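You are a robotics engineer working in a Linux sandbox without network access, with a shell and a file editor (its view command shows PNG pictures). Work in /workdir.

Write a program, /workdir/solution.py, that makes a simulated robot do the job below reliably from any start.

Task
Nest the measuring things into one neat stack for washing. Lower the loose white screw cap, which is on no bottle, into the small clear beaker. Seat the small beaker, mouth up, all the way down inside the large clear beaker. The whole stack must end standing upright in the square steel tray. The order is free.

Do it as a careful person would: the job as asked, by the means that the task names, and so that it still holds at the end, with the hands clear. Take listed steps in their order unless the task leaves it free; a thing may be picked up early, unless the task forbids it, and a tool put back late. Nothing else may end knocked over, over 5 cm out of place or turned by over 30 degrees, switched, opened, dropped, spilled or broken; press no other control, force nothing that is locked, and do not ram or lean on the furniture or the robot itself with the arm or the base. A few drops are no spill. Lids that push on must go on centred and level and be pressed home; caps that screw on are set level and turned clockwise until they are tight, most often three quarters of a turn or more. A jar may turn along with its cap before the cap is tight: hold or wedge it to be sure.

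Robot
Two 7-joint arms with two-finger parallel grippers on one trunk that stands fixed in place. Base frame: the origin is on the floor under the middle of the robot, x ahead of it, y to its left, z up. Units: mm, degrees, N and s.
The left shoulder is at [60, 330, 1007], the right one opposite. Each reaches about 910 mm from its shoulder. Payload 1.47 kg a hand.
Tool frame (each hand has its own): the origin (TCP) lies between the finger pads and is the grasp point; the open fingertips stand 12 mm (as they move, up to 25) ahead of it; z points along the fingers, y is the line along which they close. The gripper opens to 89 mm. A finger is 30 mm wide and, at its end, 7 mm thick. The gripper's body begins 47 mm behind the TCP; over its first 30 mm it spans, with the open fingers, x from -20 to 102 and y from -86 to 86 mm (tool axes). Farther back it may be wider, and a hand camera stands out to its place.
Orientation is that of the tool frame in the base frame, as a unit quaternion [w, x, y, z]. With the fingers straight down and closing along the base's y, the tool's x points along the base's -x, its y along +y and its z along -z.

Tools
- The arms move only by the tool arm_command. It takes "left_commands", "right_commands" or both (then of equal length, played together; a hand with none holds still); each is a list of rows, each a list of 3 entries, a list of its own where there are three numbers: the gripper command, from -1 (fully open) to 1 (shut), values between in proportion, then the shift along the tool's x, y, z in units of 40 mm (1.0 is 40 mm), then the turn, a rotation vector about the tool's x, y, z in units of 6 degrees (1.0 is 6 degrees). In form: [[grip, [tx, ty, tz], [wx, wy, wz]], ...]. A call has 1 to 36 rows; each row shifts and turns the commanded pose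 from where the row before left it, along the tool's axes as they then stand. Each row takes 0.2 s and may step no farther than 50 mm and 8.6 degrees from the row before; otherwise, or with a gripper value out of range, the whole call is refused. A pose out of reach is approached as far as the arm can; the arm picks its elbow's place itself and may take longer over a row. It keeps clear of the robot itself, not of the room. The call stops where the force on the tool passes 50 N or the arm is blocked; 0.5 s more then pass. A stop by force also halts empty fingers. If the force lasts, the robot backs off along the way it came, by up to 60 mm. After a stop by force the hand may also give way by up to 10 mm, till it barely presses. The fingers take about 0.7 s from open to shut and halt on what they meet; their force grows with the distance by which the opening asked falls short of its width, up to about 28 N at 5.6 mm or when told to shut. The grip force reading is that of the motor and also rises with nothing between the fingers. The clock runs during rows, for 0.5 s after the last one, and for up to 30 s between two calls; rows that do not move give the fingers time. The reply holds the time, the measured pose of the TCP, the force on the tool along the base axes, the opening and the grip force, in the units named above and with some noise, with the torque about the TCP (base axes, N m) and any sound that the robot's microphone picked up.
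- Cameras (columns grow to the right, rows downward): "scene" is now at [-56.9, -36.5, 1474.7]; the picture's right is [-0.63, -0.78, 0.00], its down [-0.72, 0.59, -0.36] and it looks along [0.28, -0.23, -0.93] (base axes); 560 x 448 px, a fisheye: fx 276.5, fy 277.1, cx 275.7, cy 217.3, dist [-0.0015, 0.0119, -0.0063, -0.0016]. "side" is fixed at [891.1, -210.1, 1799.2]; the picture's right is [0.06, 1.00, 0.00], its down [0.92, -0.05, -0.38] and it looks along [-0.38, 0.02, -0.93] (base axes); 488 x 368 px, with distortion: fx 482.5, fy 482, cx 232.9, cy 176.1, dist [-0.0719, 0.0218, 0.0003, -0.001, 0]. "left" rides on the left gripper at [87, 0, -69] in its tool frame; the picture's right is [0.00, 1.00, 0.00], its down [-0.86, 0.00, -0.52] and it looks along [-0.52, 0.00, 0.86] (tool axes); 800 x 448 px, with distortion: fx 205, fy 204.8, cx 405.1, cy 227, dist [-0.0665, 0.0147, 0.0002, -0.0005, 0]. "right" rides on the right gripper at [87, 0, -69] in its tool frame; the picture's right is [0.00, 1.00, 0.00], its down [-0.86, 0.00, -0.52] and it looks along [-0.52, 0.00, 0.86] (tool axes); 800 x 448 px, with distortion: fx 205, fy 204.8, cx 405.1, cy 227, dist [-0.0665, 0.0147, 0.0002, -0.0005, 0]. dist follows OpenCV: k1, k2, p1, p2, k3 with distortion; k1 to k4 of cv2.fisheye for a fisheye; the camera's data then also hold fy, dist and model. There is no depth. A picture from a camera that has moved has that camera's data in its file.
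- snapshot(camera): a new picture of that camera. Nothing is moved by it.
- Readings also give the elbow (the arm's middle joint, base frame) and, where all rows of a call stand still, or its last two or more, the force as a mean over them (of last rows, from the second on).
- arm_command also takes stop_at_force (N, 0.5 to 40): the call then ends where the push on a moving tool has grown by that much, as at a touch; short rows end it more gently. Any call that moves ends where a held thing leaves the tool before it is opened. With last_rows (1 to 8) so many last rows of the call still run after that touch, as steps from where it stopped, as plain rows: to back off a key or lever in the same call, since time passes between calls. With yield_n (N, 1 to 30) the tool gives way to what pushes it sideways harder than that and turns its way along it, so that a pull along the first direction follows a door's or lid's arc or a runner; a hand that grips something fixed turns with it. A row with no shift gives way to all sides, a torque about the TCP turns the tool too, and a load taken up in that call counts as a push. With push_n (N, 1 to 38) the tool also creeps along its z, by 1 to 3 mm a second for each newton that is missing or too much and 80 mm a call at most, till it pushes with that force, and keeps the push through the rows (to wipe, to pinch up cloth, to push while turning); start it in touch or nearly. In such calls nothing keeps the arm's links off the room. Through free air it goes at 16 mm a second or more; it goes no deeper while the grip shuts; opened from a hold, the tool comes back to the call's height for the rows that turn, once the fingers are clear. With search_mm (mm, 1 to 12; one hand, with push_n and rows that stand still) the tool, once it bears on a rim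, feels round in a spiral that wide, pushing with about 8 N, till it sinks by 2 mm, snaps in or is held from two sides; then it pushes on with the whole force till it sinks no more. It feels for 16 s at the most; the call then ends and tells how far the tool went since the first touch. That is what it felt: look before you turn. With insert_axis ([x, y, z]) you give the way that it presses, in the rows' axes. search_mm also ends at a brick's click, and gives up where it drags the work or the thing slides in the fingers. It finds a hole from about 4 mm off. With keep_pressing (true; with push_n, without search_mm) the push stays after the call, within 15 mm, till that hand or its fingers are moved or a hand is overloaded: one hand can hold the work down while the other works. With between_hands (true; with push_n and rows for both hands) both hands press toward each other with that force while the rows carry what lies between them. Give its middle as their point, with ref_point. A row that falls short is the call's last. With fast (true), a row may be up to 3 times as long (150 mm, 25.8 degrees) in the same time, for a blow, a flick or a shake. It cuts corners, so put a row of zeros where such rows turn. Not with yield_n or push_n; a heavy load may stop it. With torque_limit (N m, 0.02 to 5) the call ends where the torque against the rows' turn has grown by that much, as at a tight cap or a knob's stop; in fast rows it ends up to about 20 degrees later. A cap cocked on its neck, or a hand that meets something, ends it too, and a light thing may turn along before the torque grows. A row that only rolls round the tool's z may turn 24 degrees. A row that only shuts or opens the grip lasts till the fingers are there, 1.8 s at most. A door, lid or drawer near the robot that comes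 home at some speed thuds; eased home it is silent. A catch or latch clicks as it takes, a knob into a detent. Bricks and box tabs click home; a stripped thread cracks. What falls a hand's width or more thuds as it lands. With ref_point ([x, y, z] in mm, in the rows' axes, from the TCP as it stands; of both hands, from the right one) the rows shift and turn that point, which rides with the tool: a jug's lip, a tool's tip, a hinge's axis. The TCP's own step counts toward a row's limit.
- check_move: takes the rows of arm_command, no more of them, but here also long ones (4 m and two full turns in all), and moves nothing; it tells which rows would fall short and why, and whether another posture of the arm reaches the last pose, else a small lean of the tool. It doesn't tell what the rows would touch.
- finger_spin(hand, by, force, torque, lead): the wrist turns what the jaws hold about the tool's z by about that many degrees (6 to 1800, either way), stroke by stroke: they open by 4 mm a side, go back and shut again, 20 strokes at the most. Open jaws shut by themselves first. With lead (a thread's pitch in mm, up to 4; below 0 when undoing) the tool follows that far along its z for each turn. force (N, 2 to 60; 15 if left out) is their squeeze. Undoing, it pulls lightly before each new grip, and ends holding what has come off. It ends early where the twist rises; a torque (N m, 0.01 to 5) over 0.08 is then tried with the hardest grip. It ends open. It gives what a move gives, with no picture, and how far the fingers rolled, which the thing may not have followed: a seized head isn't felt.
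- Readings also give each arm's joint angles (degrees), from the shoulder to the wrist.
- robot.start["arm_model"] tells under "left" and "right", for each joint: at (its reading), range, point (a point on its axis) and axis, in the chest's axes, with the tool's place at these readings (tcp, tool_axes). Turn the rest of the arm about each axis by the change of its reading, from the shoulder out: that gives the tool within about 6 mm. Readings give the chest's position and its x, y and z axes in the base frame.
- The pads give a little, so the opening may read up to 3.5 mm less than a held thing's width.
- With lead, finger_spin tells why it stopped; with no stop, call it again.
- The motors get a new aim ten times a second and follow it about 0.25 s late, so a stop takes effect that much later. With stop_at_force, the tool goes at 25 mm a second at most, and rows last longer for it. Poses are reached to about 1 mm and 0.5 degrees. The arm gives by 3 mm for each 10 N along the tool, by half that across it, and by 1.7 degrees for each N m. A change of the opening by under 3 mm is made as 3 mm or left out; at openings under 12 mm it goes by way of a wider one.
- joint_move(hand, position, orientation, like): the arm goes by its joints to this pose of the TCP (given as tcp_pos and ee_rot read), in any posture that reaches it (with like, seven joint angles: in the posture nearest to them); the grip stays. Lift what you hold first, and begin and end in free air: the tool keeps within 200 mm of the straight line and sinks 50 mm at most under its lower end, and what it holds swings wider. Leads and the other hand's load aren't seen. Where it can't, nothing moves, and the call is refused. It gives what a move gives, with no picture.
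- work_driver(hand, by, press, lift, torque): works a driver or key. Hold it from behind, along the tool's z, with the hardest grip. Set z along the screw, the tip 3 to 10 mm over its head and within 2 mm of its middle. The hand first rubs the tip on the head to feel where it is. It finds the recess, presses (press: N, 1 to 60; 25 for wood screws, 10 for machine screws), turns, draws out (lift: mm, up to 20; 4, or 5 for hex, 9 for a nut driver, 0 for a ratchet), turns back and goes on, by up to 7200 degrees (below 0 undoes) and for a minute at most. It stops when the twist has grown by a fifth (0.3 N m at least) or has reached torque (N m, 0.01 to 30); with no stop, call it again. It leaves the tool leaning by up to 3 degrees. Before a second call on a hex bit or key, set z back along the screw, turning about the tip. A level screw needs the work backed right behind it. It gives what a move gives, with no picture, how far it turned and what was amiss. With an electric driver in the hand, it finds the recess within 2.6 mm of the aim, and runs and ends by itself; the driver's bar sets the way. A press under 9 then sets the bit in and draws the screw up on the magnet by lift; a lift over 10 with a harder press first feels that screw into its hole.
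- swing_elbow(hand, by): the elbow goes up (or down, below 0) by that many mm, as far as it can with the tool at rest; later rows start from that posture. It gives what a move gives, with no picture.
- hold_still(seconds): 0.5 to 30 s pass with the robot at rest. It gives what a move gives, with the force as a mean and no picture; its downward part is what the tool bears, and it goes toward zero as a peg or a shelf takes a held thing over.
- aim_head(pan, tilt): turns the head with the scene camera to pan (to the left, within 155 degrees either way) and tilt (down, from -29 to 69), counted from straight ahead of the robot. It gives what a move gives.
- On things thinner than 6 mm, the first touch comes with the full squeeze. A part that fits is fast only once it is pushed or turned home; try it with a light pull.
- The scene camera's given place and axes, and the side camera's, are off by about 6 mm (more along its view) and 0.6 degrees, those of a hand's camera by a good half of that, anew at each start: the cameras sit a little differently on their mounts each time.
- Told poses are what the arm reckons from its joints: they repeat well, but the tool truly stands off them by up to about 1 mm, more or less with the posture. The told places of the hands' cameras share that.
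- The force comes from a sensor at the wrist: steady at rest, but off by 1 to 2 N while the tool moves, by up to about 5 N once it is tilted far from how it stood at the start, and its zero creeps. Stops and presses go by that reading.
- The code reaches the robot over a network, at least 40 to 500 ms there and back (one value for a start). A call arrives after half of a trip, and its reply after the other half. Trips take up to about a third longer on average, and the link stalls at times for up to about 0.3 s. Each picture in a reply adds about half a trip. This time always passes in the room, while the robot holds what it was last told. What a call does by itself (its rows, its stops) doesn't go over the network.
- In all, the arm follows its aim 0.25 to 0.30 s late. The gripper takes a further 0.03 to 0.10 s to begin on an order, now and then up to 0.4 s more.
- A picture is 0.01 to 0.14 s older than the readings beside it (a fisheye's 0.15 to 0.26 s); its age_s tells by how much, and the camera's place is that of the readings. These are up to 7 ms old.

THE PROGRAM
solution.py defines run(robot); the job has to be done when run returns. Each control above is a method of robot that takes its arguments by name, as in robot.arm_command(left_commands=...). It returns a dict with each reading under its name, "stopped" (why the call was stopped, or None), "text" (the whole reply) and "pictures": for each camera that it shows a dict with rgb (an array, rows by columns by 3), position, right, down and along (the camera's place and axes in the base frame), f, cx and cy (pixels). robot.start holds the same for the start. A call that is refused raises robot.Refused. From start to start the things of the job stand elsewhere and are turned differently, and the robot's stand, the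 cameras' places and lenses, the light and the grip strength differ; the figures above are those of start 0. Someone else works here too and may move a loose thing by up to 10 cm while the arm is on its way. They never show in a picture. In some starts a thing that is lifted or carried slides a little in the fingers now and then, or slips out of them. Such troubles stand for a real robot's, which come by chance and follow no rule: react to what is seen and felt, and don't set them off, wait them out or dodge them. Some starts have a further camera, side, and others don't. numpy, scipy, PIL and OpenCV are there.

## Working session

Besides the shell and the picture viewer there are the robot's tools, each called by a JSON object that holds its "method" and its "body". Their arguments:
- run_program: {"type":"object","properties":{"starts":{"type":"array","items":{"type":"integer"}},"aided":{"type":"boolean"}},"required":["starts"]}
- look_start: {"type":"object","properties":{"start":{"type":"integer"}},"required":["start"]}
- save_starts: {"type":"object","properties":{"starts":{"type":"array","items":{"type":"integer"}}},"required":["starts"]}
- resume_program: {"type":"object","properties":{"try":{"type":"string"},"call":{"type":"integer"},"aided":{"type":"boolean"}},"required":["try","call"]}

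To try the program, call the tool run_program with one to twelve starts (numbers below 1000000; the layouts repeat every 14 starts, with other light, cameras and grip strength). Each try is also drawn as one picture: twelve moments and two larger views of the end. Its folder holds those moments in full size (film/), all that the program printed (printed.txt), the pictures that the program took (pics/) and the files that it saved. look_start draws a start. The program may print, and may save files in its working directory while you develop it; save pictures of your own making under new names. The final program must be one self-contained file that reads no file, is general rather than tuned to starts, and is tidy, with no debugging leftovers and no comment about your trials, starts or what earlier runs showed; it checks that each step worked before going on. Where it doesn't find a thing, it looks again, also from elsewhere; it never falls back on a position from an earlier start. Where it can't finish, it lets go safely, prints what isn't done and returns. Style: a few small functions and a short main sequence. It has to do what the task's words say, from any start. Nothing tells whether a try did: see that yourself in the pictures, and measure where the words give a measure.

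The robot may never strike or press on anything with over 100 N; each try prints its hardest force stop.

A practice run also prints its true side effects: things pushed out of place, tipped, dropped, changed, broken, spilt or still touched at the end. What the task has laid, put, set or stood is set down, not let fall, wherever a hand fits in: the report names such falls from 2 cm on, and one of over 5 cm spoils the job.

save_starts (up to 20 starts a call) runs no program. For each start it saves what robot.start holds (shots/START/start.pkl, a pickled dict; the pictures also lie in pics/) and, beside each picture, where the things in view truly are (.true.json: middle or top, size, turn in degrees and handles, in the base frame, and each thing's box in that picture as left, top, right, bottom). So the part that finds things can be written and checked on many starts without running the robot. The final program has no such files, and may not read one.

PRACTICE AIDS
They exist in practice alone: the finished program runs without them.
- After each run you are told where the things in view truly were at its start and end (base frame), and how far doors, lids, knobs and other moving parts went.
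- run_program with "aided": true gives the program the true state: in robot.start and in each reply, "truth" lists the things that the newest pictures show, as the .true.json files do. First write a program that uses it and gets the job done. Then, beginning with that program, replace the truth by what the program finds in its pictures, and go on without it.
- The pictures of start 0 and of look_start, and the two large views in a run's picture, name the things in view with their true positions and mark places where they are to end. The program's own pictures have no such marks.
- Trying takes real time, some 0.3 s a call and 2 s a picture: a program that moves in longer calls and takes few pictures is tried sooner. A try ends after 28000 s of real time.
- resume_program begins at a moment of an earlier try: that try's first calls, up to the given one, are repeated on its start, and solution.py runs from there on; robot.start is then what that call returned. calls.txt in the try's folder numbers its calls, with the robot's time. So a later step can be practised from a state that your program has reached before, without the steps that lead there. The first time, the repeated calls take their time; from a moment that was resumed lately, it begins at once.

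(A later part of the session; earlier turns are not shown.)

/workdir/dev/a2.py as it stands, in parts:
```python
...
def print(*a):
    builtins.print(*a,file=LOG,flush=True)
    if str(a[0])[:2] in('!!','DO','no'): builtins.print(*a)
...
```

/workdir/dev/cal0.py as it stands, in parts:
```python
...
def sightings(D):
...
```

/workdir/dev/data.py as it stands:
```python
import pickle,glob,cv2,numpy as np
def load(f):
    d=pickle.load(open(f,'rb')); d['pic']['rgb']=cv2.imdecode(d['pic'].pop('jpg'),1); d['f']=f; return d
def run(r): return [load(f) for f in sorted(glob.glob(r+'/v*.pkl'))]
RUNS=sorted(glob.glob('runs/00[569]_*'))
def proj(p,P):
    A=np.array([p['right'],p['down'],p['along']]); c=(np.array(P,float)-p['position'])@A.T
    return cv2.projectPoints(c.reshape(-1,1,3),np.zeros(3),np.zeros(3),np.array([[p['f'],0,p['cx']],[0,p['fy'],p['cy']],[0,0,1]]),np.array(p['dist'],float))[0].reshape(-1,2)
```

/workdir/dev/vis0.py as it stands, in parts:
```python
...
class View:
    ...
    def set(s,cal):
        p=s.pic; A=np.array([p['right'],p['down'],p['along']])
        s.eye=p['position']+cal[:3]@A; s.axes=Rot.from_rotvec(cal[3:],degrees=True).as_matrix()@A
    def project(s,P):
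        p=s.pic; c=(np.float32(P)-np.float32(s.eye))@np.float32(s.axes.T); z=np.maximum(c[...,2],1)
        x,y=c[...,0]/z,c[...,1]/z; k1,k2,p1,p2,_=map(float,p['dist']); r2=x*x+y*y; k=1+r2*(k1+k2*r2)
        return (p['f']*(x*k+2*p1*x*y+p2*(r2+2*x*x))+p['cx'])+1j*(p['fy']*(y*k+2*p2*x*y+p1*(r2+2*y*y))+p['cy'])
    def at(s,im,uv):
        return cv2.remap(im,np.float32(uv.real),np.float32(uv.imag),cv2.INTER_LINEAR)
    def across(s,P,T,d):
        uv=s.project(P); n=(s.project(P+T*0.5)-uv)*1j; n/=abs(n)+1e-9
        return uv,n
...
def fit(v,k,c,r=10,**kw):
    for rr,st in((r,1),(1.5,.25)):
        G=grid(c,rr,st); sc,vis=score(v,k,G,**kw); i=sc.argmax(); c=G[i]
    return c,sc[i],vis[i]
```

```bash
cd /workdir; sed -i "s/^SH=.*/SH={'small':(19.9,21.2,56),'large':(32.7,34.7,88),'cap':(13.5,13.5,18)}/" dev/vis0.py; time python3 dev/cal0.py
```

```text
005_start0 left [ 1.27  3.13  1.9  -0.36  0.36  0.13] 0.7 9
005_start0 right [-0.38  2.85  3.29  0.17 -0.17 -0.04] 0.76 9
005_start1 left [-1.72 -1.52  0.39  0.03  0.03 -0.26] 0.79 16
006_start10 left [-0.14  0.45 -1.82 -0.26  0.14  0.1 ] 0.99 16
006_start11 left [ 2.73 -4.04  3.98 -0.29  0.02 -0.34] 0.86 12
006_start12 left [ 3.67 -2.55  4.95  0.3   0.46  0.16] 0.97 14
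006_start13 left [ 3.6  -0.83 -3.49  0.45  0.09  0.09] 0.73 13
006_start2 left [-0.45  1.65  1.3  -0.14 -0.01  0.02] 0.38 8
006_start3 left [ 1.54  1.13 -1.36 -0.5  -0.22  0.43] 0.82 10
006_start4 left [ 2.03 -2.61 -5.83 -0.05  0.13 -0.1 ] 1.29 14
006_start5 left [ 2.64  1.38 -5.53 -0.37 -0.79 -0.2 ] 0.94 8
006_start6 left [-2.68  4.01  1.6  -0.35  0.05 -0.18] 1.24 8
006_start6 right [ 3.28  0.53 -1.57  0.25 -0.03  0.05] 0.29 8
006_start7 left [ 2.37  2.08 -6.21 -0.11 -0.03 -0.1 ] 0.78 11
006_start8 left [-4.08  0.31  3.69 -0.16 -0.21 -0.27] 0.65 9
006_start9 left [ 0.11 -0.28  0.45  0.06 -0.4  -0.54] 0.86 10
small 0 19.9 [0.53 0.61 0.68 0.73 0.76 0.76 0.73 0.68 0.59]
small 1 21.2 [-0.12  0.09  0.41  0.69  0.8   0.73  0.48  0.09 -0.3 ]
small 2 56 [0.6  0.66 0.72 0.78 0.8  0.79 0.75 0.66 0.57]
large 0 32.7 [0.16 0.25 0.35 0.45 0.54 0.61 0.66 0.69 0.68]
large 1 34.7 [-0.28 -0.29 -0.11  0.28  0.69  0.81  0.72  0.41  0.02]
large 2 88 [0.34 0.41 0.5  0.6  0.69 0.68 0.57 0.45 0.35]
cap 0 13.5 [0.62 0.73 0.81 0.86 0.87 0.85 0.8  0.72 0.63]
cap 1 13.5 [0.59 0.7  0.79 0.84 0.87 0.87 0.85 0.81 0.75]
cap 2 18 [0.86 0.87 0.87 0.87 0.87 0.86 0.85 0.83 0.81]
real	0m11.974s
user	0m10.962s
sys	0m0.738s
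```

```bash
cd /workdir; sed -i "s/^SH=.*/SH={'small':(20.2,21.2,56),'large':(34.2,35.2,88.2),'cap':(13.5,13.5,18)}/" dev/vis0.py; python3 dev/cal0.py; python3 - <<'E'
import sys; sys.path.insert(0,'dev')
from data import *; from vis0 import *
CAL=pickle.load(open('dev/cal.pkl','rb'))
A=np.array([[0,1,0],[-.8556,0,-.5176],[-.5176,0,.8556]])
out=[]
for r in ['runs/006_start8','runs/006_start3']:
    D=[d for d in run(r) if d['tag']=='survey' and d['hand']=='left']
    m=np.max([d['pic']['rgb'] for d in D],0)
    d=D[0]; q=d['rep']['left_ee_rot']; R=Rot.from_quat(q[1:]+q[:1]).as_matrix(); tcp=np.array(d['rep']['left_tcp_pos'])
    print((d['pic']['position']-tcp)@R, np.array([d['pic'][k] for k in('right','down','along')])@R)
    v=View(d['pic'],CAL[r,'left'])
    im=cv2.resize(np.uint8(255*(m[255:395,230:580,::-1]/255)**.5),None,fx=4.5,fy=4.5,interpolation=cv2.INTER_CUBIC)
    for sg in(1,-1):
        for p in [(15,44.4,12),(-15,44.4,12),(15,51.4,12),(-15,44.4,-30),(15,44.4,-30),(15,51.4,0)]:
            uv=v.project((np.array(p)*[1,sg,1])@R.T+tcp); cv2.circle(im,(int((uv.real-230+.5)*4.5),int((uv.imag-255+.5)*4.5)),3,(0,0,255),-1)
    out.append(im)
cv2.imwrite('/tmp/m.png',np.vstack(out))
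E
```

```text
005_start0 left [ 1.89  3.14  1.93 -0.36  0.48  0.13] 0.81 9
005_start0 right [-0.57  2.55  3.45  0.25 -0.23  0.02] 0.8 9
005_start1 left [-1.83 -1.73  0.27  0.07  0.04 -0.36] 0.83 16
006_start10 left [-0.75 -0.22 -1.77 -0.1   0.03 -0.03] 0.94 15
006_start11 left [ 2.78 -4.21  3.98 -0.24  0.03 -0.22] 0.99 12
006_start12 left [ 2.99 -1.83  6.3   0.08  0.23  0.  ] 0.72 14
006_start13 left [ 3.73 -0.98 -3.38  0.45  0.13  0.06] 0.57 13
006_start2 left [-0.58  1.72  1.24 -0.15 -0.07 -0.  ] 0.4 8
006_start3 left [ 2.08  1.05 -1.11 -0.48 -0.07  0.4 ] 0.86 10
006_start4 left [ 1.53 -1.08 -5.27 -0.43  0.02 -0.02] 1.24 14
006_start5 left [ 3.27  0.88 -4.01 -0.23 -0.54 -0.16] 0.83 8
006_start6 left [-2.63  4.32  1.69 -0.43  0.04 -0.22] 1.31 8
006_start6 right [ 2.33 -0.04 -1.86  0.31 -0.24  0.1 ] 0.31 8
006_start7 left [ 2.15  2.66 -5.75 -0.29 -0.08 -0.12] 0.76 11
006_start8 left [-4.19  0.78  3.98 -0.31 -0.29 -0.22] 0.64 9
006_start9 left [ 0.35 -0.09  0.12 -0.03 -0.32 -0.57] 0.77 10
small 0 20.2 [0.58 0.66 0.72 0.75 0.77 0.75 0.71 0.63 0.54]
small 1 21.2 [-0.11  0.11  0.41  0.7   0.82  0.74  0.46  0.05 -0.32]
small 2 56 [0.62 0.68 0.74 0.79 0.82 0.8  0.75 0.65 0.57]
large 0 34.2 [0.45 0.55 0.63 0.69 0.72 0.71 0.66 0.58 0.47]
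large 1 35.2 [-0.25 -0.1   0.24  0.65  0.83  0.74  0.41 -0.07 -0.38]
large 2 88.2 [0.48 0.62 0.76 0.83 0.83 0.73 0.58 0.38 0.2 ]
cap 0 13.5 [0.61 0.73 0.81 0.86 0.87 0.86 0.81 0.73 0.64]
cap 1 13.5 [0.6  0.71 0.79 0.84 0.87 0.87 0.85 0.81 0.75]
cap 2 18 [0.86 0.87 0.87 0.87 0.87 0.86 0.84 0.83 0.81]
[ 86.73075806   0.17258396 -69.68052684] [[-2.53061992e-04  1.00004597e+00  2.01399685e-04]
 [-8.56486932e-01 -5.15091650e-06 -5.16252724e-01]
 [-5.16247339e-01 -2.70272825e-04  8.56370108e-01]]
[ 8.69670762e+01  2.81985691e-02 -6.95363708e+01] [[-0.0017901   1.00000142 -0.00233232]
 [-0.85683596 -0.00282479 -0.51559289]
 [-0.51566947  0.00101194  0.85679683]]
```

View /tmp/m.png

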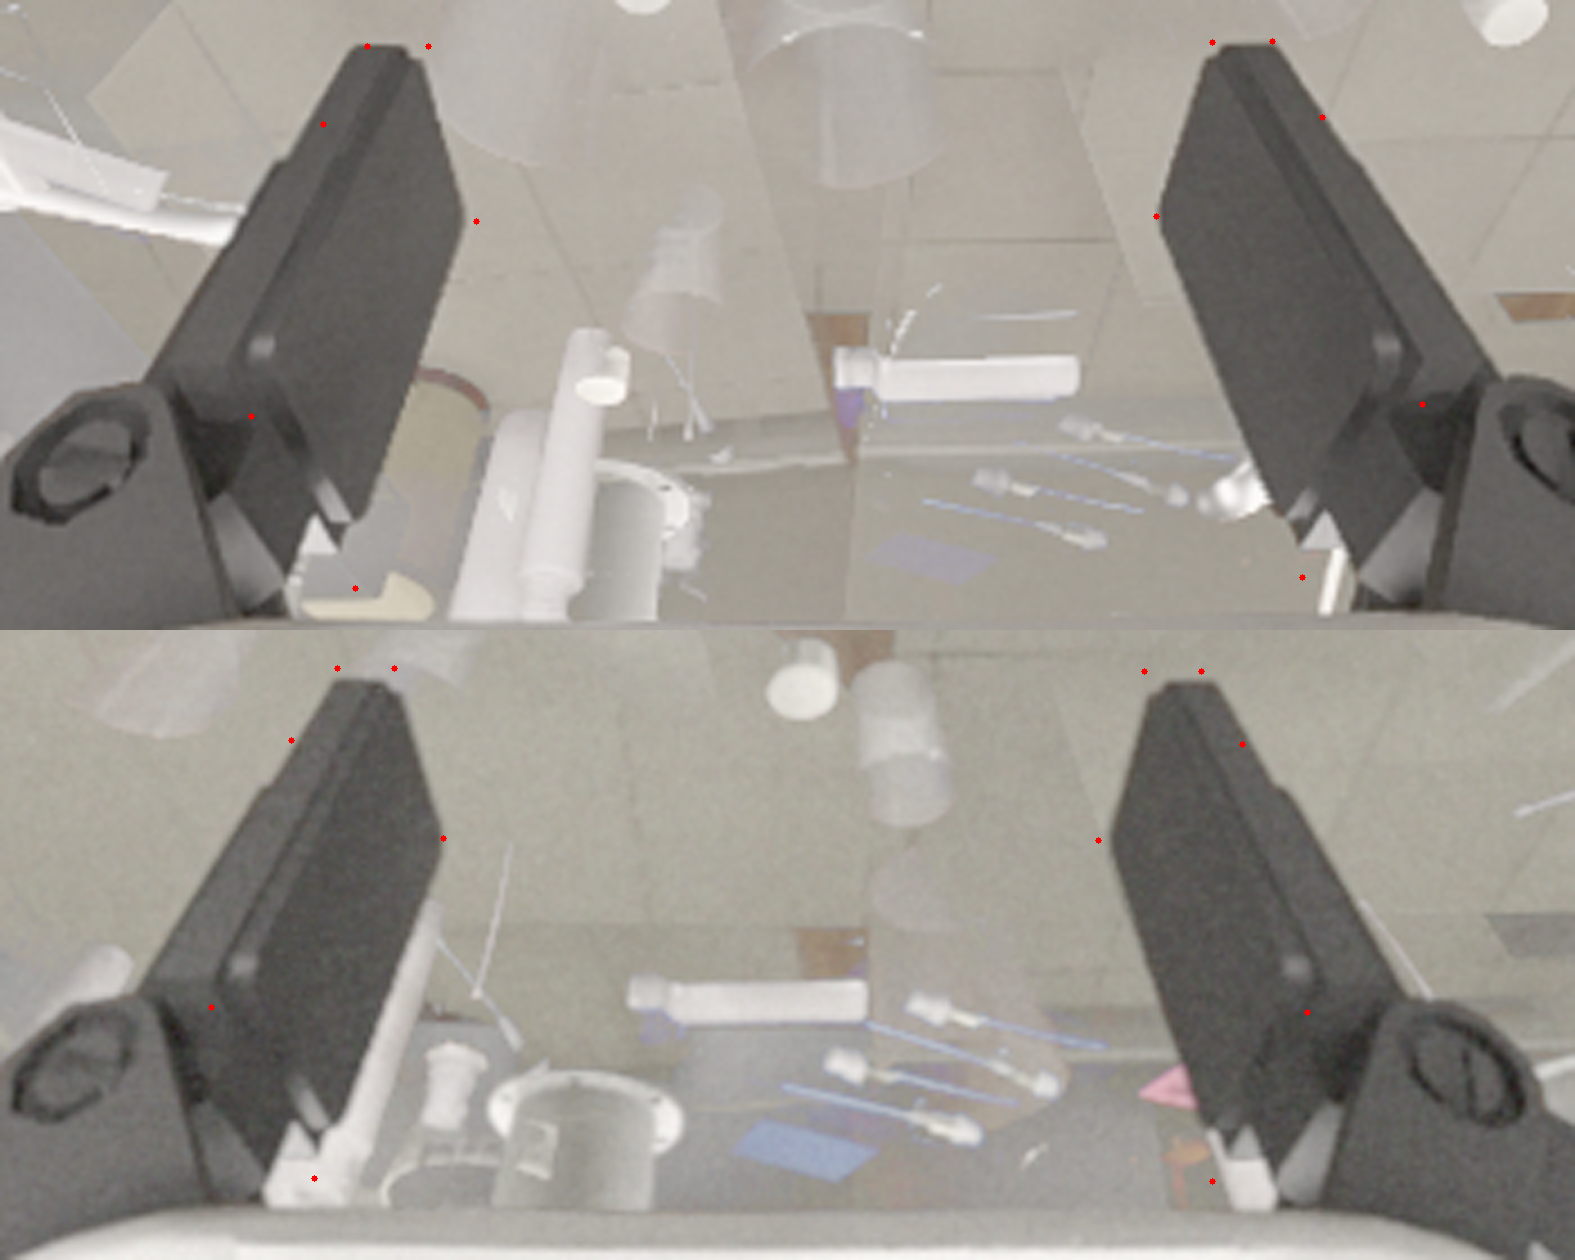

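```bash
cd /workdir; cat > dev/cal1.py <<'E'
import sys; sys.path.insert(0,'dev')
from data import *; from vis0 import *
from cal0 import sightings
def segs(o):
    return [((-12,44.4+o[0],12),(12,44.4+o[0],12)),((-15,44.4+o[1],-18),(-15,44.4+o[1],9)),((15,51.4+o[2],9),(15,51.4+o[2],-3)),((15,47,12+o[3]),(15,50,12+o[3]))]
def tool(d):
    q=d['rep'][d['hand']+'_ee_rot']; return np.array(d['rep'][d['hand']+'_tcp_pos']),Rot.from_quat(q[1:]+q[:1]).as_matrix()
def fview(D):
    pic=dict(D[0]['pic']); pic['rgb']=np.max([d['pic']['rgb'] for d in D],0); v=View(pic)
    v.im=np.sqrt(cv2.GaussianBlur(pic['rgb'].mean(2).astype(np.float32),(0,0),.8)); return v,*tool(D[0])
def fscore(v,tcp,R,G,o,which=range(4)):
    P=[];T=[];S=[]
    for j,(a,b) in enumerate(segs(o)):
        if j not in which: continue
        for sg in(1,-1):
            a1,b1=np.array(a)*[1,sg,1],np.array(b)*[1,sg,1]
            for t in np.linspace(0,1,8): P.append(a1+(b1-a1)*t); T.append((b1-a1)/np.linalg.norm(b1-a1)); S.append((0,sg*48,0))
    P=np.array(P)@R.T+tcp-G[:,None]; uv,n=v.across(P,np.array(T)@R.T,0)
    n=n*np.sign(((uv-v.project(np.array(S)@R.T+tcp-G[:,None]))*n.conj()).real)
    return (v.at(v.im,uv+1.5*n)-v.at(v.im,uv-1.5*n)).mean(1)
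def fcal(v,tcp,R,o):
    c=np.zeros(3)
    for r,st in((10,1),(1.2,.2)):
        g=np.arange(-r,r+st/2,st); G=np.stack(np.meshgrid(g,g,g),-1).reshape(-1,3)+c; sc=fscore(v,tcp,R,G,o); c=G[sc.argmax()]
    return np.r_[v.axes@c,0,0,0],sc.max()
if __name__=='__main__':
    CAL=pickle.load(open('dev/cal.pkl','rb')); F={}; DS={}
    for r,h in CAL:
        D=run(r); DS[r,h]=[x for x in sightings(D) if x[0]==h]; F[r,h]=fview([d for d in D if d['tag']=='survey' and d['hand']==h][:3])
    o=np.zeros(4)
    for j in range(4):
        b=[]
        for key,(v,tcp,R) in F.items():
            v.set(CAL[key]); xs=np.arange(-3,3,.1); b.append(xs[np.argmax([fscore(v,tcp,R,np.zeros((1,3)),np.eye(4)[j]*x,[j])[0] for x in xs])]); v.set(np.zeros(6))
        o[j]=np.median(b); print(j,np.round(b,1),o[j])
    E=[]
    for key,(v,tcp,R) in F.items():
        cal,sc=fcal(v,tcp,R,o); e=[]
        for h,w,k,B in DS[key]:
            w.set(cal); c,s,vis=fit(w,k,B,8); d=c-B; f=w.axes[2]*[1,1,0]; f/=np.linalg.norm(f)
            if s>.3: e.append([d@f,d@w.axes[0],np.linalg.norm(B-w.eye)])
        e=np.array(e); E+=list(e); print(key[0][5:],key[1],np.round(cal[:3],1),np.round(CAL[key][:3],1),round(sc,1),'err mean',np.round(e[:,:2].mean(0),1),'max',np.round(abs(e[:,:2]).max(0),1))
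    E=np.array(E)
    for lo,hi in((0,200),(200,260),(260,340)):
        e=E[(E[:,2]>lo)&(E[:,2]<hi),:2]; print(lo,hi,len(e),e.mean(0).round(2),e.std(0).round(2),abs(e).max(0).round(1))
E
time python3 dev/cal1.py
```

```text
0 [ 2.   0.7  1.3  0.8  0.7  1.5  1.2 -0.2  1.1  0.8 -0.6  2.9  0.6  0.8
  0.2 -0.1] 0.8000000000000034
1 [-0.2  0.5  0.2  1.1  0.6  0.8  0.8 -0.3  0.   0.7 -0.4  2.1  0.6  0.
  0.   0.6] 0.5500000000000032
2 [ 1.4  0.9  0.1  1.3  1.1  1.1  0.9 -0.2  0.9  0.  -0.8 -1.5  0.8  0.1
  0.7  0.9] 0.8500000000000034
3 [-2.8 -0.6 -2.4 -0.2 -0.6 -1.3 -1.5 -0.7 -2.  -2.4 -0.5 -3.  -1.1 -2.7
 -0.6  1. ] -1.1999999999999984
005_start0 left [0.1 1.6 3.3] [1.9 3.1 1.9] 3.5 err mean [0.2 0.1] max [2.  2.7]
005_start0 right [0.2 3.2 2.9] [-0.6  2.6  3.5] 4.4 err mean [-0.6 -0.4] max [2.8 1.5]
005_start1 left [-1.7 -2.2  0.8] [-1.8 -1.7  0.3] 3.8 err mean [-0.7  0. ] max [2.3 1.5]
006_start10 left [-1.6  0.1 -2.5] [-0.8 -0.2 -1.8] 3.8 err mean [ 0.8 -1.1] max [4.6 3.1]
006_start11 left [ 2.1 -4.1  3.8] [ 2.8 -4.2  4. ] 3.5 err mean [ 1.  -0.9] max [2.4 2.4]
006_start12 left [ 2.3 -1.8  7.3] [ 3.  -1.8  6.3] 4.5 err mean [0.1 0.2] max [1.  1.6]
006_start13 left [ 3.3 -0.3 -3. ] [ 3.7 -1.  -3.4] 3.0 err mean [-1.   0.1] max [2.9 0.8]
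006_start2 left [-0.2  1.1 -1.2] [-0.6  1.7  1.2] 3.6 err mean [-0.5 -0.1] max [1.5 1.5]
006_start3 left [ 1.9 -0.4 -1.2] [ 2.1  1.1 -1.1] 3.3 err mean [ 0.4 -0.1] max [3.8 1. ]
006_start4 left [ 2.2 -2.7 -4.7] [ 1.5 -1.1 -5.3] 3.7 err mean [0.1 0.8] max [3.3 2. ]
006_start5 left [ 4.8  0.2 -7.1] [ 3.3  0.9 -4. ] 3.2 err mean [-0.4 -0.9] max [1.8 2.5]
006_start6 left [-1.1  2.3  3. ] [-2.6  4.3  1.7] 3.6 err mean [-0.3  1.7] max [2.7 4. ]
006_start6 right [ 2.7  0.6 -2.2] [ 2.3 -0.  -1.9] 5.4 err mean [-0.3 -0.5] max [1.5 1.2]
006_start7 left [ 1.7  1.1 -6.6] [ 2.1  2.7 -5.8] 3.8 err mean [-0.8 -0.8] max [3.5 1.8]
006_start8 left [-2.9  0.8  3.8] [-4.2  0.8  4. ] 3.3 err mean [ 0.9 -0.1] max [1.8 0.9]
006_start9 left [ 0.6  1.  -1.5] [ 0.4 -0.1  0.1] 3.0 err mean [ 0.9 -1.2] max [2.5 3. ]
0 200 33 [-0.22  0.04] [0.75 0.79] [1.9 2.3]
200 260 46 [-0.08 -0.13] [1.46 0.95] [4.6 3.1]
260 340 96 [ 0.1  -0.33] [1.22 1.18] [3.8 4. ]
real	0m11.329s
user	0m10.456s
sys	0m0.934s
```

```bash
cd /workdir && ls -la . dev runs | head -120
```

```text
.:
total 48
drwxr-xr-x  7 agent agent  4096 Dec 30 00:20 .
drwxr-xr-x 22 root  root   4096 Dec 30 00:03 ..
drwxr-xr-x  2 agent agent  4096 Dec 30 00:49 dev
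-rw-r--r--  1 agent agent   439 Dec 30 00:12 mont.py
drwxr-xr-x  2 agent agent  4096 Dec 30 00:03 pics
drwxr-xr-x 27 agent agent  4096 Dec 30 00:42 runs
drwxr-xr-x 22 agent agent  4096 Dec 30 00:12 shots
-rw-r--r--  1 agent agent 10425 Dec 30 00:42 solution.py
drwxr-xr-x  3 agent agent  4096 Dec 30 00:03 start0

dev:
total 88
drwxr-xr-x 2 agent agent  4096 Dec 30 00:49 .
drwxr-xr-x 7 agent agent  4096 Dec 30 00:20 ..
-rw-r--r-- 1 agent agent  9857 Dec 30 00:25 a1.py
-rw-r--r-- 1 agent agent 10425 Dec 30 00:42 a2.py
-rw-r--r-- 1 agent agent  8763 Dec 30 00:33 alib.py
-rw-r--r-- 1 agent agent  2388 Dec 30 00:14 base.py
-rw-r--r-- 1 agent agent  1705 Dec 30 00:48 cal.pkl
-rw-r--r-- 1 agent agent  1962 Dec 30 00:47 cal0.py
-rw-r--r-- 1 agent agent  2642 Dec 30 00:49 cal1.py
-rw-r--r-- 1 agent agent   543 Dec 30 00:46 data.py
-rw-r--r-- 1 agent agent   972 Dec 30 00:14 e1.py
-rw-r--r-- 1 agent agent  2114 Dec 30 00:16 e2.py
-rw-r--r-- 1 agent agent  1574 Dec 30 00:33 e3.py
-rw-r--r-- 1 agent agent   877 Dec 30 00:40 e4.py
-rw-r--r-- 1 agent agent   366 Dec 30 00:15 tile.py
-rw-r--r-- 1 agent agent  3047 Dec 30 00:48 vis0.py

runs:
total 108
drwxr-xr-x 27 agent agent 4096 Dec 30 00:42 .
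drwxr-xr-x  7 agent agent 4096 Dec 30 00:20 ..
drwxr-xr-x  4 agent agent 4096 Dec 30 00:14 002_start4
drwxr-xr-x  4 agent agent 4096 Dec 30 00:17 003_start4
drwxr-xr-x  4 agent agent 4096 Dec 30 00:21 004_start0
drwxr-xr-x  4 agent agent 4096 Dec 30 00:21 004_start1
drwxr-xr-x  4 agent agent 4096 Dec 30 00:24 005_start0
drwxr-xr-x  4 agent agent 4096 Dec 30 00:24 005_start1
drwxr-xr-x  4 agent agent 4096 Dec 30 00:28 006_start10
drwxr-xr-x  4 agent agent 4096 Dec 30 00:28 006_start11
drwxr-xr-x  4 agent agent 4096 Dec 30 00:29 006_start12
drwxr-xr-x  4 agent agent 4096 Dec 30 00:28 006_start13
drwxr-xr-x  4 agent agent 4096 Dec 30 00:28 006_start2
drwxr-xr-x  4 agent agent 4096 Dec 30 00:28 006_start3
drwxr-xr-x  4 agent agent 4096 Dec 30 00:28 006_start4
drwxr-xr-x  4 agent agent 4096 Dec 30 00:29 006_start5
drwxr-xr-x  4 agent agent 4096 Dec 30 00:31 006_start6
drwxr-xr-x  4 agent agent 4096 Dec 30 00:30 006_start7
drwxr-xr-x  4 agent agent 4096 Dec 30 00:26 006_start8
drwxr-xr-x  4 agent agent 4096 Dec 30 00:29 006_start9
drwxr-xr-x  4 agent agent 4096 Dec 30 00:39 007_start13
drwxr-xr-x  4 agent agent 4096 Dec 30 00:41 008_start13
drwxr-xr-x  4 agent agent 4096 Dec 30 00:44 009_start3
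drwxr-xr-x  4 agent agent 4096 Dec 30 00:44 009_start4
drwxr-xr-x  4 agent agent 4096 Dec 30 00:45 009_start6
drwxr-xr-x  4 agent agent 4096 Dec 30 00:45 009_start8
drwxr-xr-x  4 agent agent 4096 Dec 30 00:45 009_start9
```

```bash
cd /workdir && cat dev/a2.py
```

```text
import numpy as np, cv2, pickle, json
from scipy.spatial.transform import Rotation as Rot
BENCH=780.
import builtins
LOG=open('log.txt','w')
def print(*a):
    builtins.print(*a,file=LOG,flush=True)
    if str(a[0])[:2] in('!!','DO','no'): builtins.print(*a)
NAMES={'cap':'spare screw cap','small':'small beaker','large':'large beaker','tray':'drip tray'}
SIZE={'cap':(13.5,13.5,18),'small':(22,22,56),'large':(36,36,88),'tray':(114,45,21)}
SIDE={'left':1,'right':-1}
def orient(yaw,tilt): return Rot.from_euler('ZY',[yaw,-tilt],degrees=True).as_matrix()@np.diag([1.,-1,-1])
def tip(w): return np.sqrt(55**2-(w/2-9)**2)-30
def unit(deg): return np.array([np.cos(np.radians(deg)),np.sin(np.radians(deg))])
class Lost(Exception): pass
class World:
    def __init__(s,robot):
        s.robot=robot; s.last={}; s.T={}; s.n=0; s.note(robot.start); s.quiet=False
    def note(s,rep):
        s.last.update(rep)
        for t in rep.get('truth',[]):
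            for k,n in NAMES.items():
                if t['name']==n:
                    c=t.get('centre') or t['top']
                    new=dict(xy=np.array(c[:2]),z=c[2],tilt=t.get('tilt',0),yaw=t['yaw'],foot=t.get('foot_top_z',[780])[0])
                    old=s.T.get(k)
                    if old is not None and k!='tray' and (np.hypot(*(old['xy']-new['xy']))>1.5 or abs(old['z']-new['z'])>1.5 or abs(old['tilt']-new['tilt'])>2) or old is not None and np.hypot(*(old['xy']-new['xy']))>1.5:
                        print('      true',k,c,'tilt',new['tilt'])
                    s.T[k]=new
        return rep
    def look(s,hand,tag=''):
        rep=s.note(s.robot.snapshot(camera=hand)); s.n+=1
        pic=dict(rep['pictures'][hand]); pic['jpg']=cv2.imencode('.png',pic.pop('rgb'))[1]
        pickle.dump(dict(pic=pic,hand=hand,tag=tag,T=s.T,rep={k:v for k,v in s.last.items() if k not in('pictures','text')}),open('v%03d.pkl'%s.n,'wb'))
class Arm:
    def __init__(s,w,hand):
        s.w=w; s.hand=hand; s.side=SIDE[hand]; s.shoulder=np.array([60,330*s.side,1007.]); s.grip=-1.; s.yaw=-180.*s.side; s.tilt=0
    def read(s,k): return s.w.last[s.hand+'_'+k]
    def pos(s): return np.array(s.read('tcp_pos'))
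    def bearing(s,xy): return np.degrees(np.arctan2(xy[1]-s.shoulder[1],xy[0]-s.shoulder[0]))
    def stretch(s,p,yaw,tilt):
        z=orient(yaw,tilt)[:,2]; out=np.append(unit(s.bearing(p)),0); out-=z*(out@z); out/=np.linalg.norm(out)
        return np.linalg.norm(np.array(p)-247*z-76*out-s.shoulder)
    def jump(s,p,yaw):
        q=Rot.from_matrix(orient(yaw,0)).as_quat(); az=s.bearing(p)
        s.w.note(s.w.robot.joint_move(hand=s.hand,position=list(map(float,p)),orientation=[q[3],q[0],q[1],q[2]],like=[-s.side*az,5,0,100,0,80,s.side*(yaw-az)]))
        s.yaw,s.tilt=yaw,0; print(s.hand,'jump',s.read('tcp_pos'),s.read('joint angles'),s.w.last['t'])
    def move(s,p,yaw=None,tilt=None,step=40,**kw):
        yaw=s.yaw if yaw is None else yaw; tilt=s.tilt if tilt is None else tilt
        a=np.r_[s.pos(),s.yaw,s.tilt]; b=np.r_[p,yaw,tilt]
        n=int(max(1,np.ceil(np.linalg.norm((b-a)[:3])/step),np.ceil(np.linalg.norm((b-a)[3:])/7.5)))
        q=s.read('ee_rot'); R=Rot.from_quat(q[1:]+q[:1]).as_matrix(); rows=[]
        for i in range(1,n+1):
            c=a+(b-a)*i/n; Rn=orient(c[3],c[4])
            rows.append([s.grip,(R.T@(b-a)[:3]/n/40).tolist(),(Rot.from_matrix(R.T@Rn).as_rotvec(degrees=True)/6).tolist()]); R=Rn
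        for i in range(0,n,36):
            rep=s.w.note(s.w.robot.arm_command(**{s.hand+'_commands':rows[i:i+36]},**kw))
            if rep['stopped']: break
        q=s.read('ee_rot'); R=Rot.from_quat(q[1:]+q[:1]).as_matrix()
        got=np.degrees(np.arctan2(R[1,1],R[0,1]))+90; mid=(s.yaw+yaw)/2
        s.yaw=yaw if not rep['stopped'] else mid+(got-mid+180)%360-180; s.tilt=tilt
        print(s.hand,'->',np.round(b),'err',np.round(s.pos()-b[:3],1),'F',s.read('force'),'w',s.read('opening'),'q',np.round(s.read('joint angles')),'t',rep['t'],(rep['stopped'] or '')[:110])
        return rep['stopped']
    def to_z(s,z,**kw): return s.move([*s.pos()[:2],z],**kw)
    def jaw(s,mm):
        s.grip=float(np.clip(1-2*mm/89,-1,1)); s.w.note(s.w.robot.arm_command(**{s.hand+'_commands':[[s.grip,[0,0,0],[0,0,0]]]}))
        print(s.hand,'jaw',mm,'w',s.read('opening'),'gf',s.read('gripper_force'),'F',s.read('force')); return s.read('opening')
    def park(s):
        if s.pos()[2]<960: s.to_z(960)
        s.move([450,430*s.side,1050],-90*s.side,0)
def hand_points(w):
    P=[]
    for x0,x1,y,z in ((-15,15,w/2+13,tip(w)),(-20,20,w/2+42,-25),(-38,38,60,-47),(38,102,28,-47)):
        P+=[(x,yy,z) for x in np.linspace(x0,x1,5) for yy in np.linspace(-y,y,9)]
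    return np.array(P)
def clearance(w,p,yaw,tilt,op,skip):
    P=hand_points(op)@orient(yaw,tilt).T+p; c=30
    for k,t in w.T.items():
        if k in skip: continue
        h,r,top=SIZE[k]; d=(P[:,:2]-t['xy'])@np.array([unit(t['yaw']),unit(t['yaw']+90)]).T
        d=np.linalg.norm(np.maximum(abs(d)-(h-r),0),axis=1)-r
        c=min(c,np.maximum(d,P[:,2]-BENCH-top).min())
    return c
def best_yaw(w,arm,xy,z,ztop,tilt,op,skip,off=0):
    best=None; az=arm.bearing(xy)
    for psi in (range(-150,151,15) if tilt==0 else range(-30,31,15)):
        yaw=az+psi; c=xy+off*unit(yaw-90)
        if arm.stretch([*c,ztop],yaw,tilt)>636: continue
        cost=-clearance(w,np.r_[c,z],yaw,tilt,op,skip)+(abs(psi+arm.side*135)/30 if tilt==0 else abs(psi)/10)
        if best is None or cost<best[0]: best=(cost,yaw)
    return best
GRIP={'cap':dict(z=18-6+24.8,op=50,off=0,shut=0,top=935,tilts=(0,10)),
      'small':dict(z=56-19+24.8,op=24,off=15.6,shut=0,top=945,tilts=(0,)),
      'large':dict(z=76,op=89,off=0,shut=0,top=930,tilts=(0,10,20,30))}
def plan(w,arms,k,goal,skip):
    g=GRIP[k]; best=None
    for tilt in g['tilts']:
        for arm in arms:
            a=best_yaw(w,arm,w.T[k]['xy'],BENCH+g['z'],g['top'],tilt,g['op'],skip,g['off'])
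            b=best_yaw(w,arm,goal,BENCH+g['z']+(45 if k=='cap' else 4),g['top'],tilt,g['op'],skip,g['off']/2)
            if a and b and (best is None or a[0]+b[0]+tilt/2<best[0]): best=(a[0]+b[0]+tilt/2,arm,tilt,a[1],b[1])
    return best and best[1:]
def carry(w,arms,k,dest):
    g=GRIP[k]; goal=lambda: w.T[dest]['xy'] if isinstance(dest,str) else dest
    skip=[k]+([dest] if isinstance(dest,str) else [])
    pl=plan(w,arms,k,goal(),[k])
    if not pl: return False
    arm,tilt,y0,y1=pl; print('== carry',k,dest,arm.hand,tilt,y0,y1)
    for o in arms:
        if o is not arm and abs(o.pos()[1])<400: o.park()
    if arm.pos()[2]<g['top']-3: arm.to_z(g['top'])
    xy=w.T[k]['xy']; arm.grip=1-2*g['op']/89
    arm.move([*(xy+g['off']*unit(y0-90)),g['top']],y0,tilt); w.look(arm.hand,'over '+k)
    if np.hypot(*(w.T[k]['xy']-xy))>3: print('!! MOVED',k); return True
    zz=BENCH+SIZE[k][2]+36
    arm.move([*(xy+g['off']*unit(y0-90)),zz],y0,tilt); w.look(arm.hand,'near '+k)
    if np.hypot(*(w.T[k]['xy']-xy))>3: print('!! MOVED late',k); return True
    arm.move([*(xy+g['off']*unit(y0-90)),w.T[k]['foot']+g['z']],step=4,stop_at_force=3)
    if np.hypot(*(w.T[k]['xy']-xy))>3: print('!! MOVED very late',k); return True
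    w0=arm.jaw(g['shut'])
    def held(tag):
        w.look(arm.hand,tag+' '+k); print('      rel',k,np.round(np.r_[w.T[k]['xy'],w.T[k]['foot']]-arm.pos(),1),'tilt',w.T[k]['tilt'])
        if arm.read('opening')<w0-5: print('!! LOST',k,tag); arm.jaw(89); w.note(w.robot.hold_still(seconds=1.5)); arm.to_z(940); w.look(arm.hand,'lost'); print('!! now',{j:(t['xy'].tolist(),t['z'],t['tilt']) for j,t in w.T.items() if j!='tray'}); return False
        return True
    top={'cap':BENCH+56+37+8,'small':BENCH+88+8+62,'large':BENCH+76+30}[k]
    off=8.5 if k=='small' and str(dest)=='large' else g['off']
    xy=goal().copy(); p0=arm.pos(); p1=np.r_[xy+off*unit(y1-90),p0[2]]
    low=p0[2]+10; d=np.hypot(*(p1-p0)[:2]); back={'small':70,'large':100,'tray':190}[dest] if isinstance(dest,str) else 0
    p1s=p0+(p1-p0)*max(0,1-back/d); ys=y0+(y1-y0)*max(0,1-back/d)
    while min(clearance(w,np.r_[(p0+(p1s-p0)*u)[:2],low],y0+(ys-y0)*u,tilt,w0,[k]) for u in np.linspace(0.05,1,20))<5: low+=10
    print('low',low-p0[2]); top=max(top,low)
    arm.to_z(low,step=20)
    if not held('lifted'): return True
    arm.move([*p1s[:2],low],ys,step=25)
    if not held('staged'): return True
    if isinstance(dest,str): arm.to_z(top,step=30)
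    else: top=low
    if not held('raised'): return True
    xy=goal().copy()
    arm.move([*(xy+off*unit(y1-90)),top],y1,step=25)
    if not held('arrived'): return True
    z={'small':BENCH+56+24.8,'large':BENCH+g['z']+4,'tray':BENCH+g['z']+4}[dest] if isinstance(dest,str) else BENCH+g['z']
    if str(dest)=='small':
        pass
    arm.move([*(xy+off*unit(y1-90)),z-5],step=4,stop_at_force=3)
    held('down')
    arm.jaw({'cap':33,'small':22,'large':89}[k])
    arm.to_z(g['top'],step=20); w.look(arm.hand,'after '+k)
    return True
def inside(w,a,b,r): return np.hypot(*(w.T[a]['xy']-w.T[b]['xy']))<r
def spot(w,arms,k,near):
    best=None
    for x in range(600,680,20):
        for y in range(-100,300,20):
            p=np.array([x,y],float)
            if min(np.hypot(*(p-t['xy']))-SIZE[j][0]*(1.25 if j=='tray' else 1) for j,t in w.T.items() if j!=k and not inside(w,j,k,15))<70: continue
            c=np.hypot(*(p-near))
            if best is None or c<best[0]: best=(c,p)
    return best[1]
def run(robot):
    w=World(robot); arms=[Arm(w,'left'),Arm(w,'right')]
    for a in arms: a.jump([450,430*a.side,1080],-145*a.side)
    for a in arms[::-1]:
        s=a.side
        for p,yaw in (([520,400*s,1030],-150),([530,130*s,1010],-180),([590,100*s,980],-90)):
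            a.move(p,yaw*s,0); w.look(a.hand,'survey')
        if s<0: a.park()
    for i in range(9):
        if any(w.T[k]['tilt']>20 for k in('small','large')) or w.T['cap']['z']<700: print('!! TIPPED',w.T); break
        if not inside(w,'cap','small',12):
            if not carry(w,arms,'cap','small'): print('no plan cap'); carry(w,arms,'cap',spot(w,arms,'cap',np.array([560,0])))
        elif not inside(w,'small','large',16):
            if not carry(w,arms,'small','large'): print('no plan small'); carry(w,arms,'large',spot(w,arms,'large',np.array([560,50])))
        elif not inside(w,'large','tray',40):
            if not carry(w,arms,'large','tray'): print('no plan large'); carry(w,arms,'large',spot(w,arms,'large',np.array([560,0])))
        else: print('DONE'); break
```

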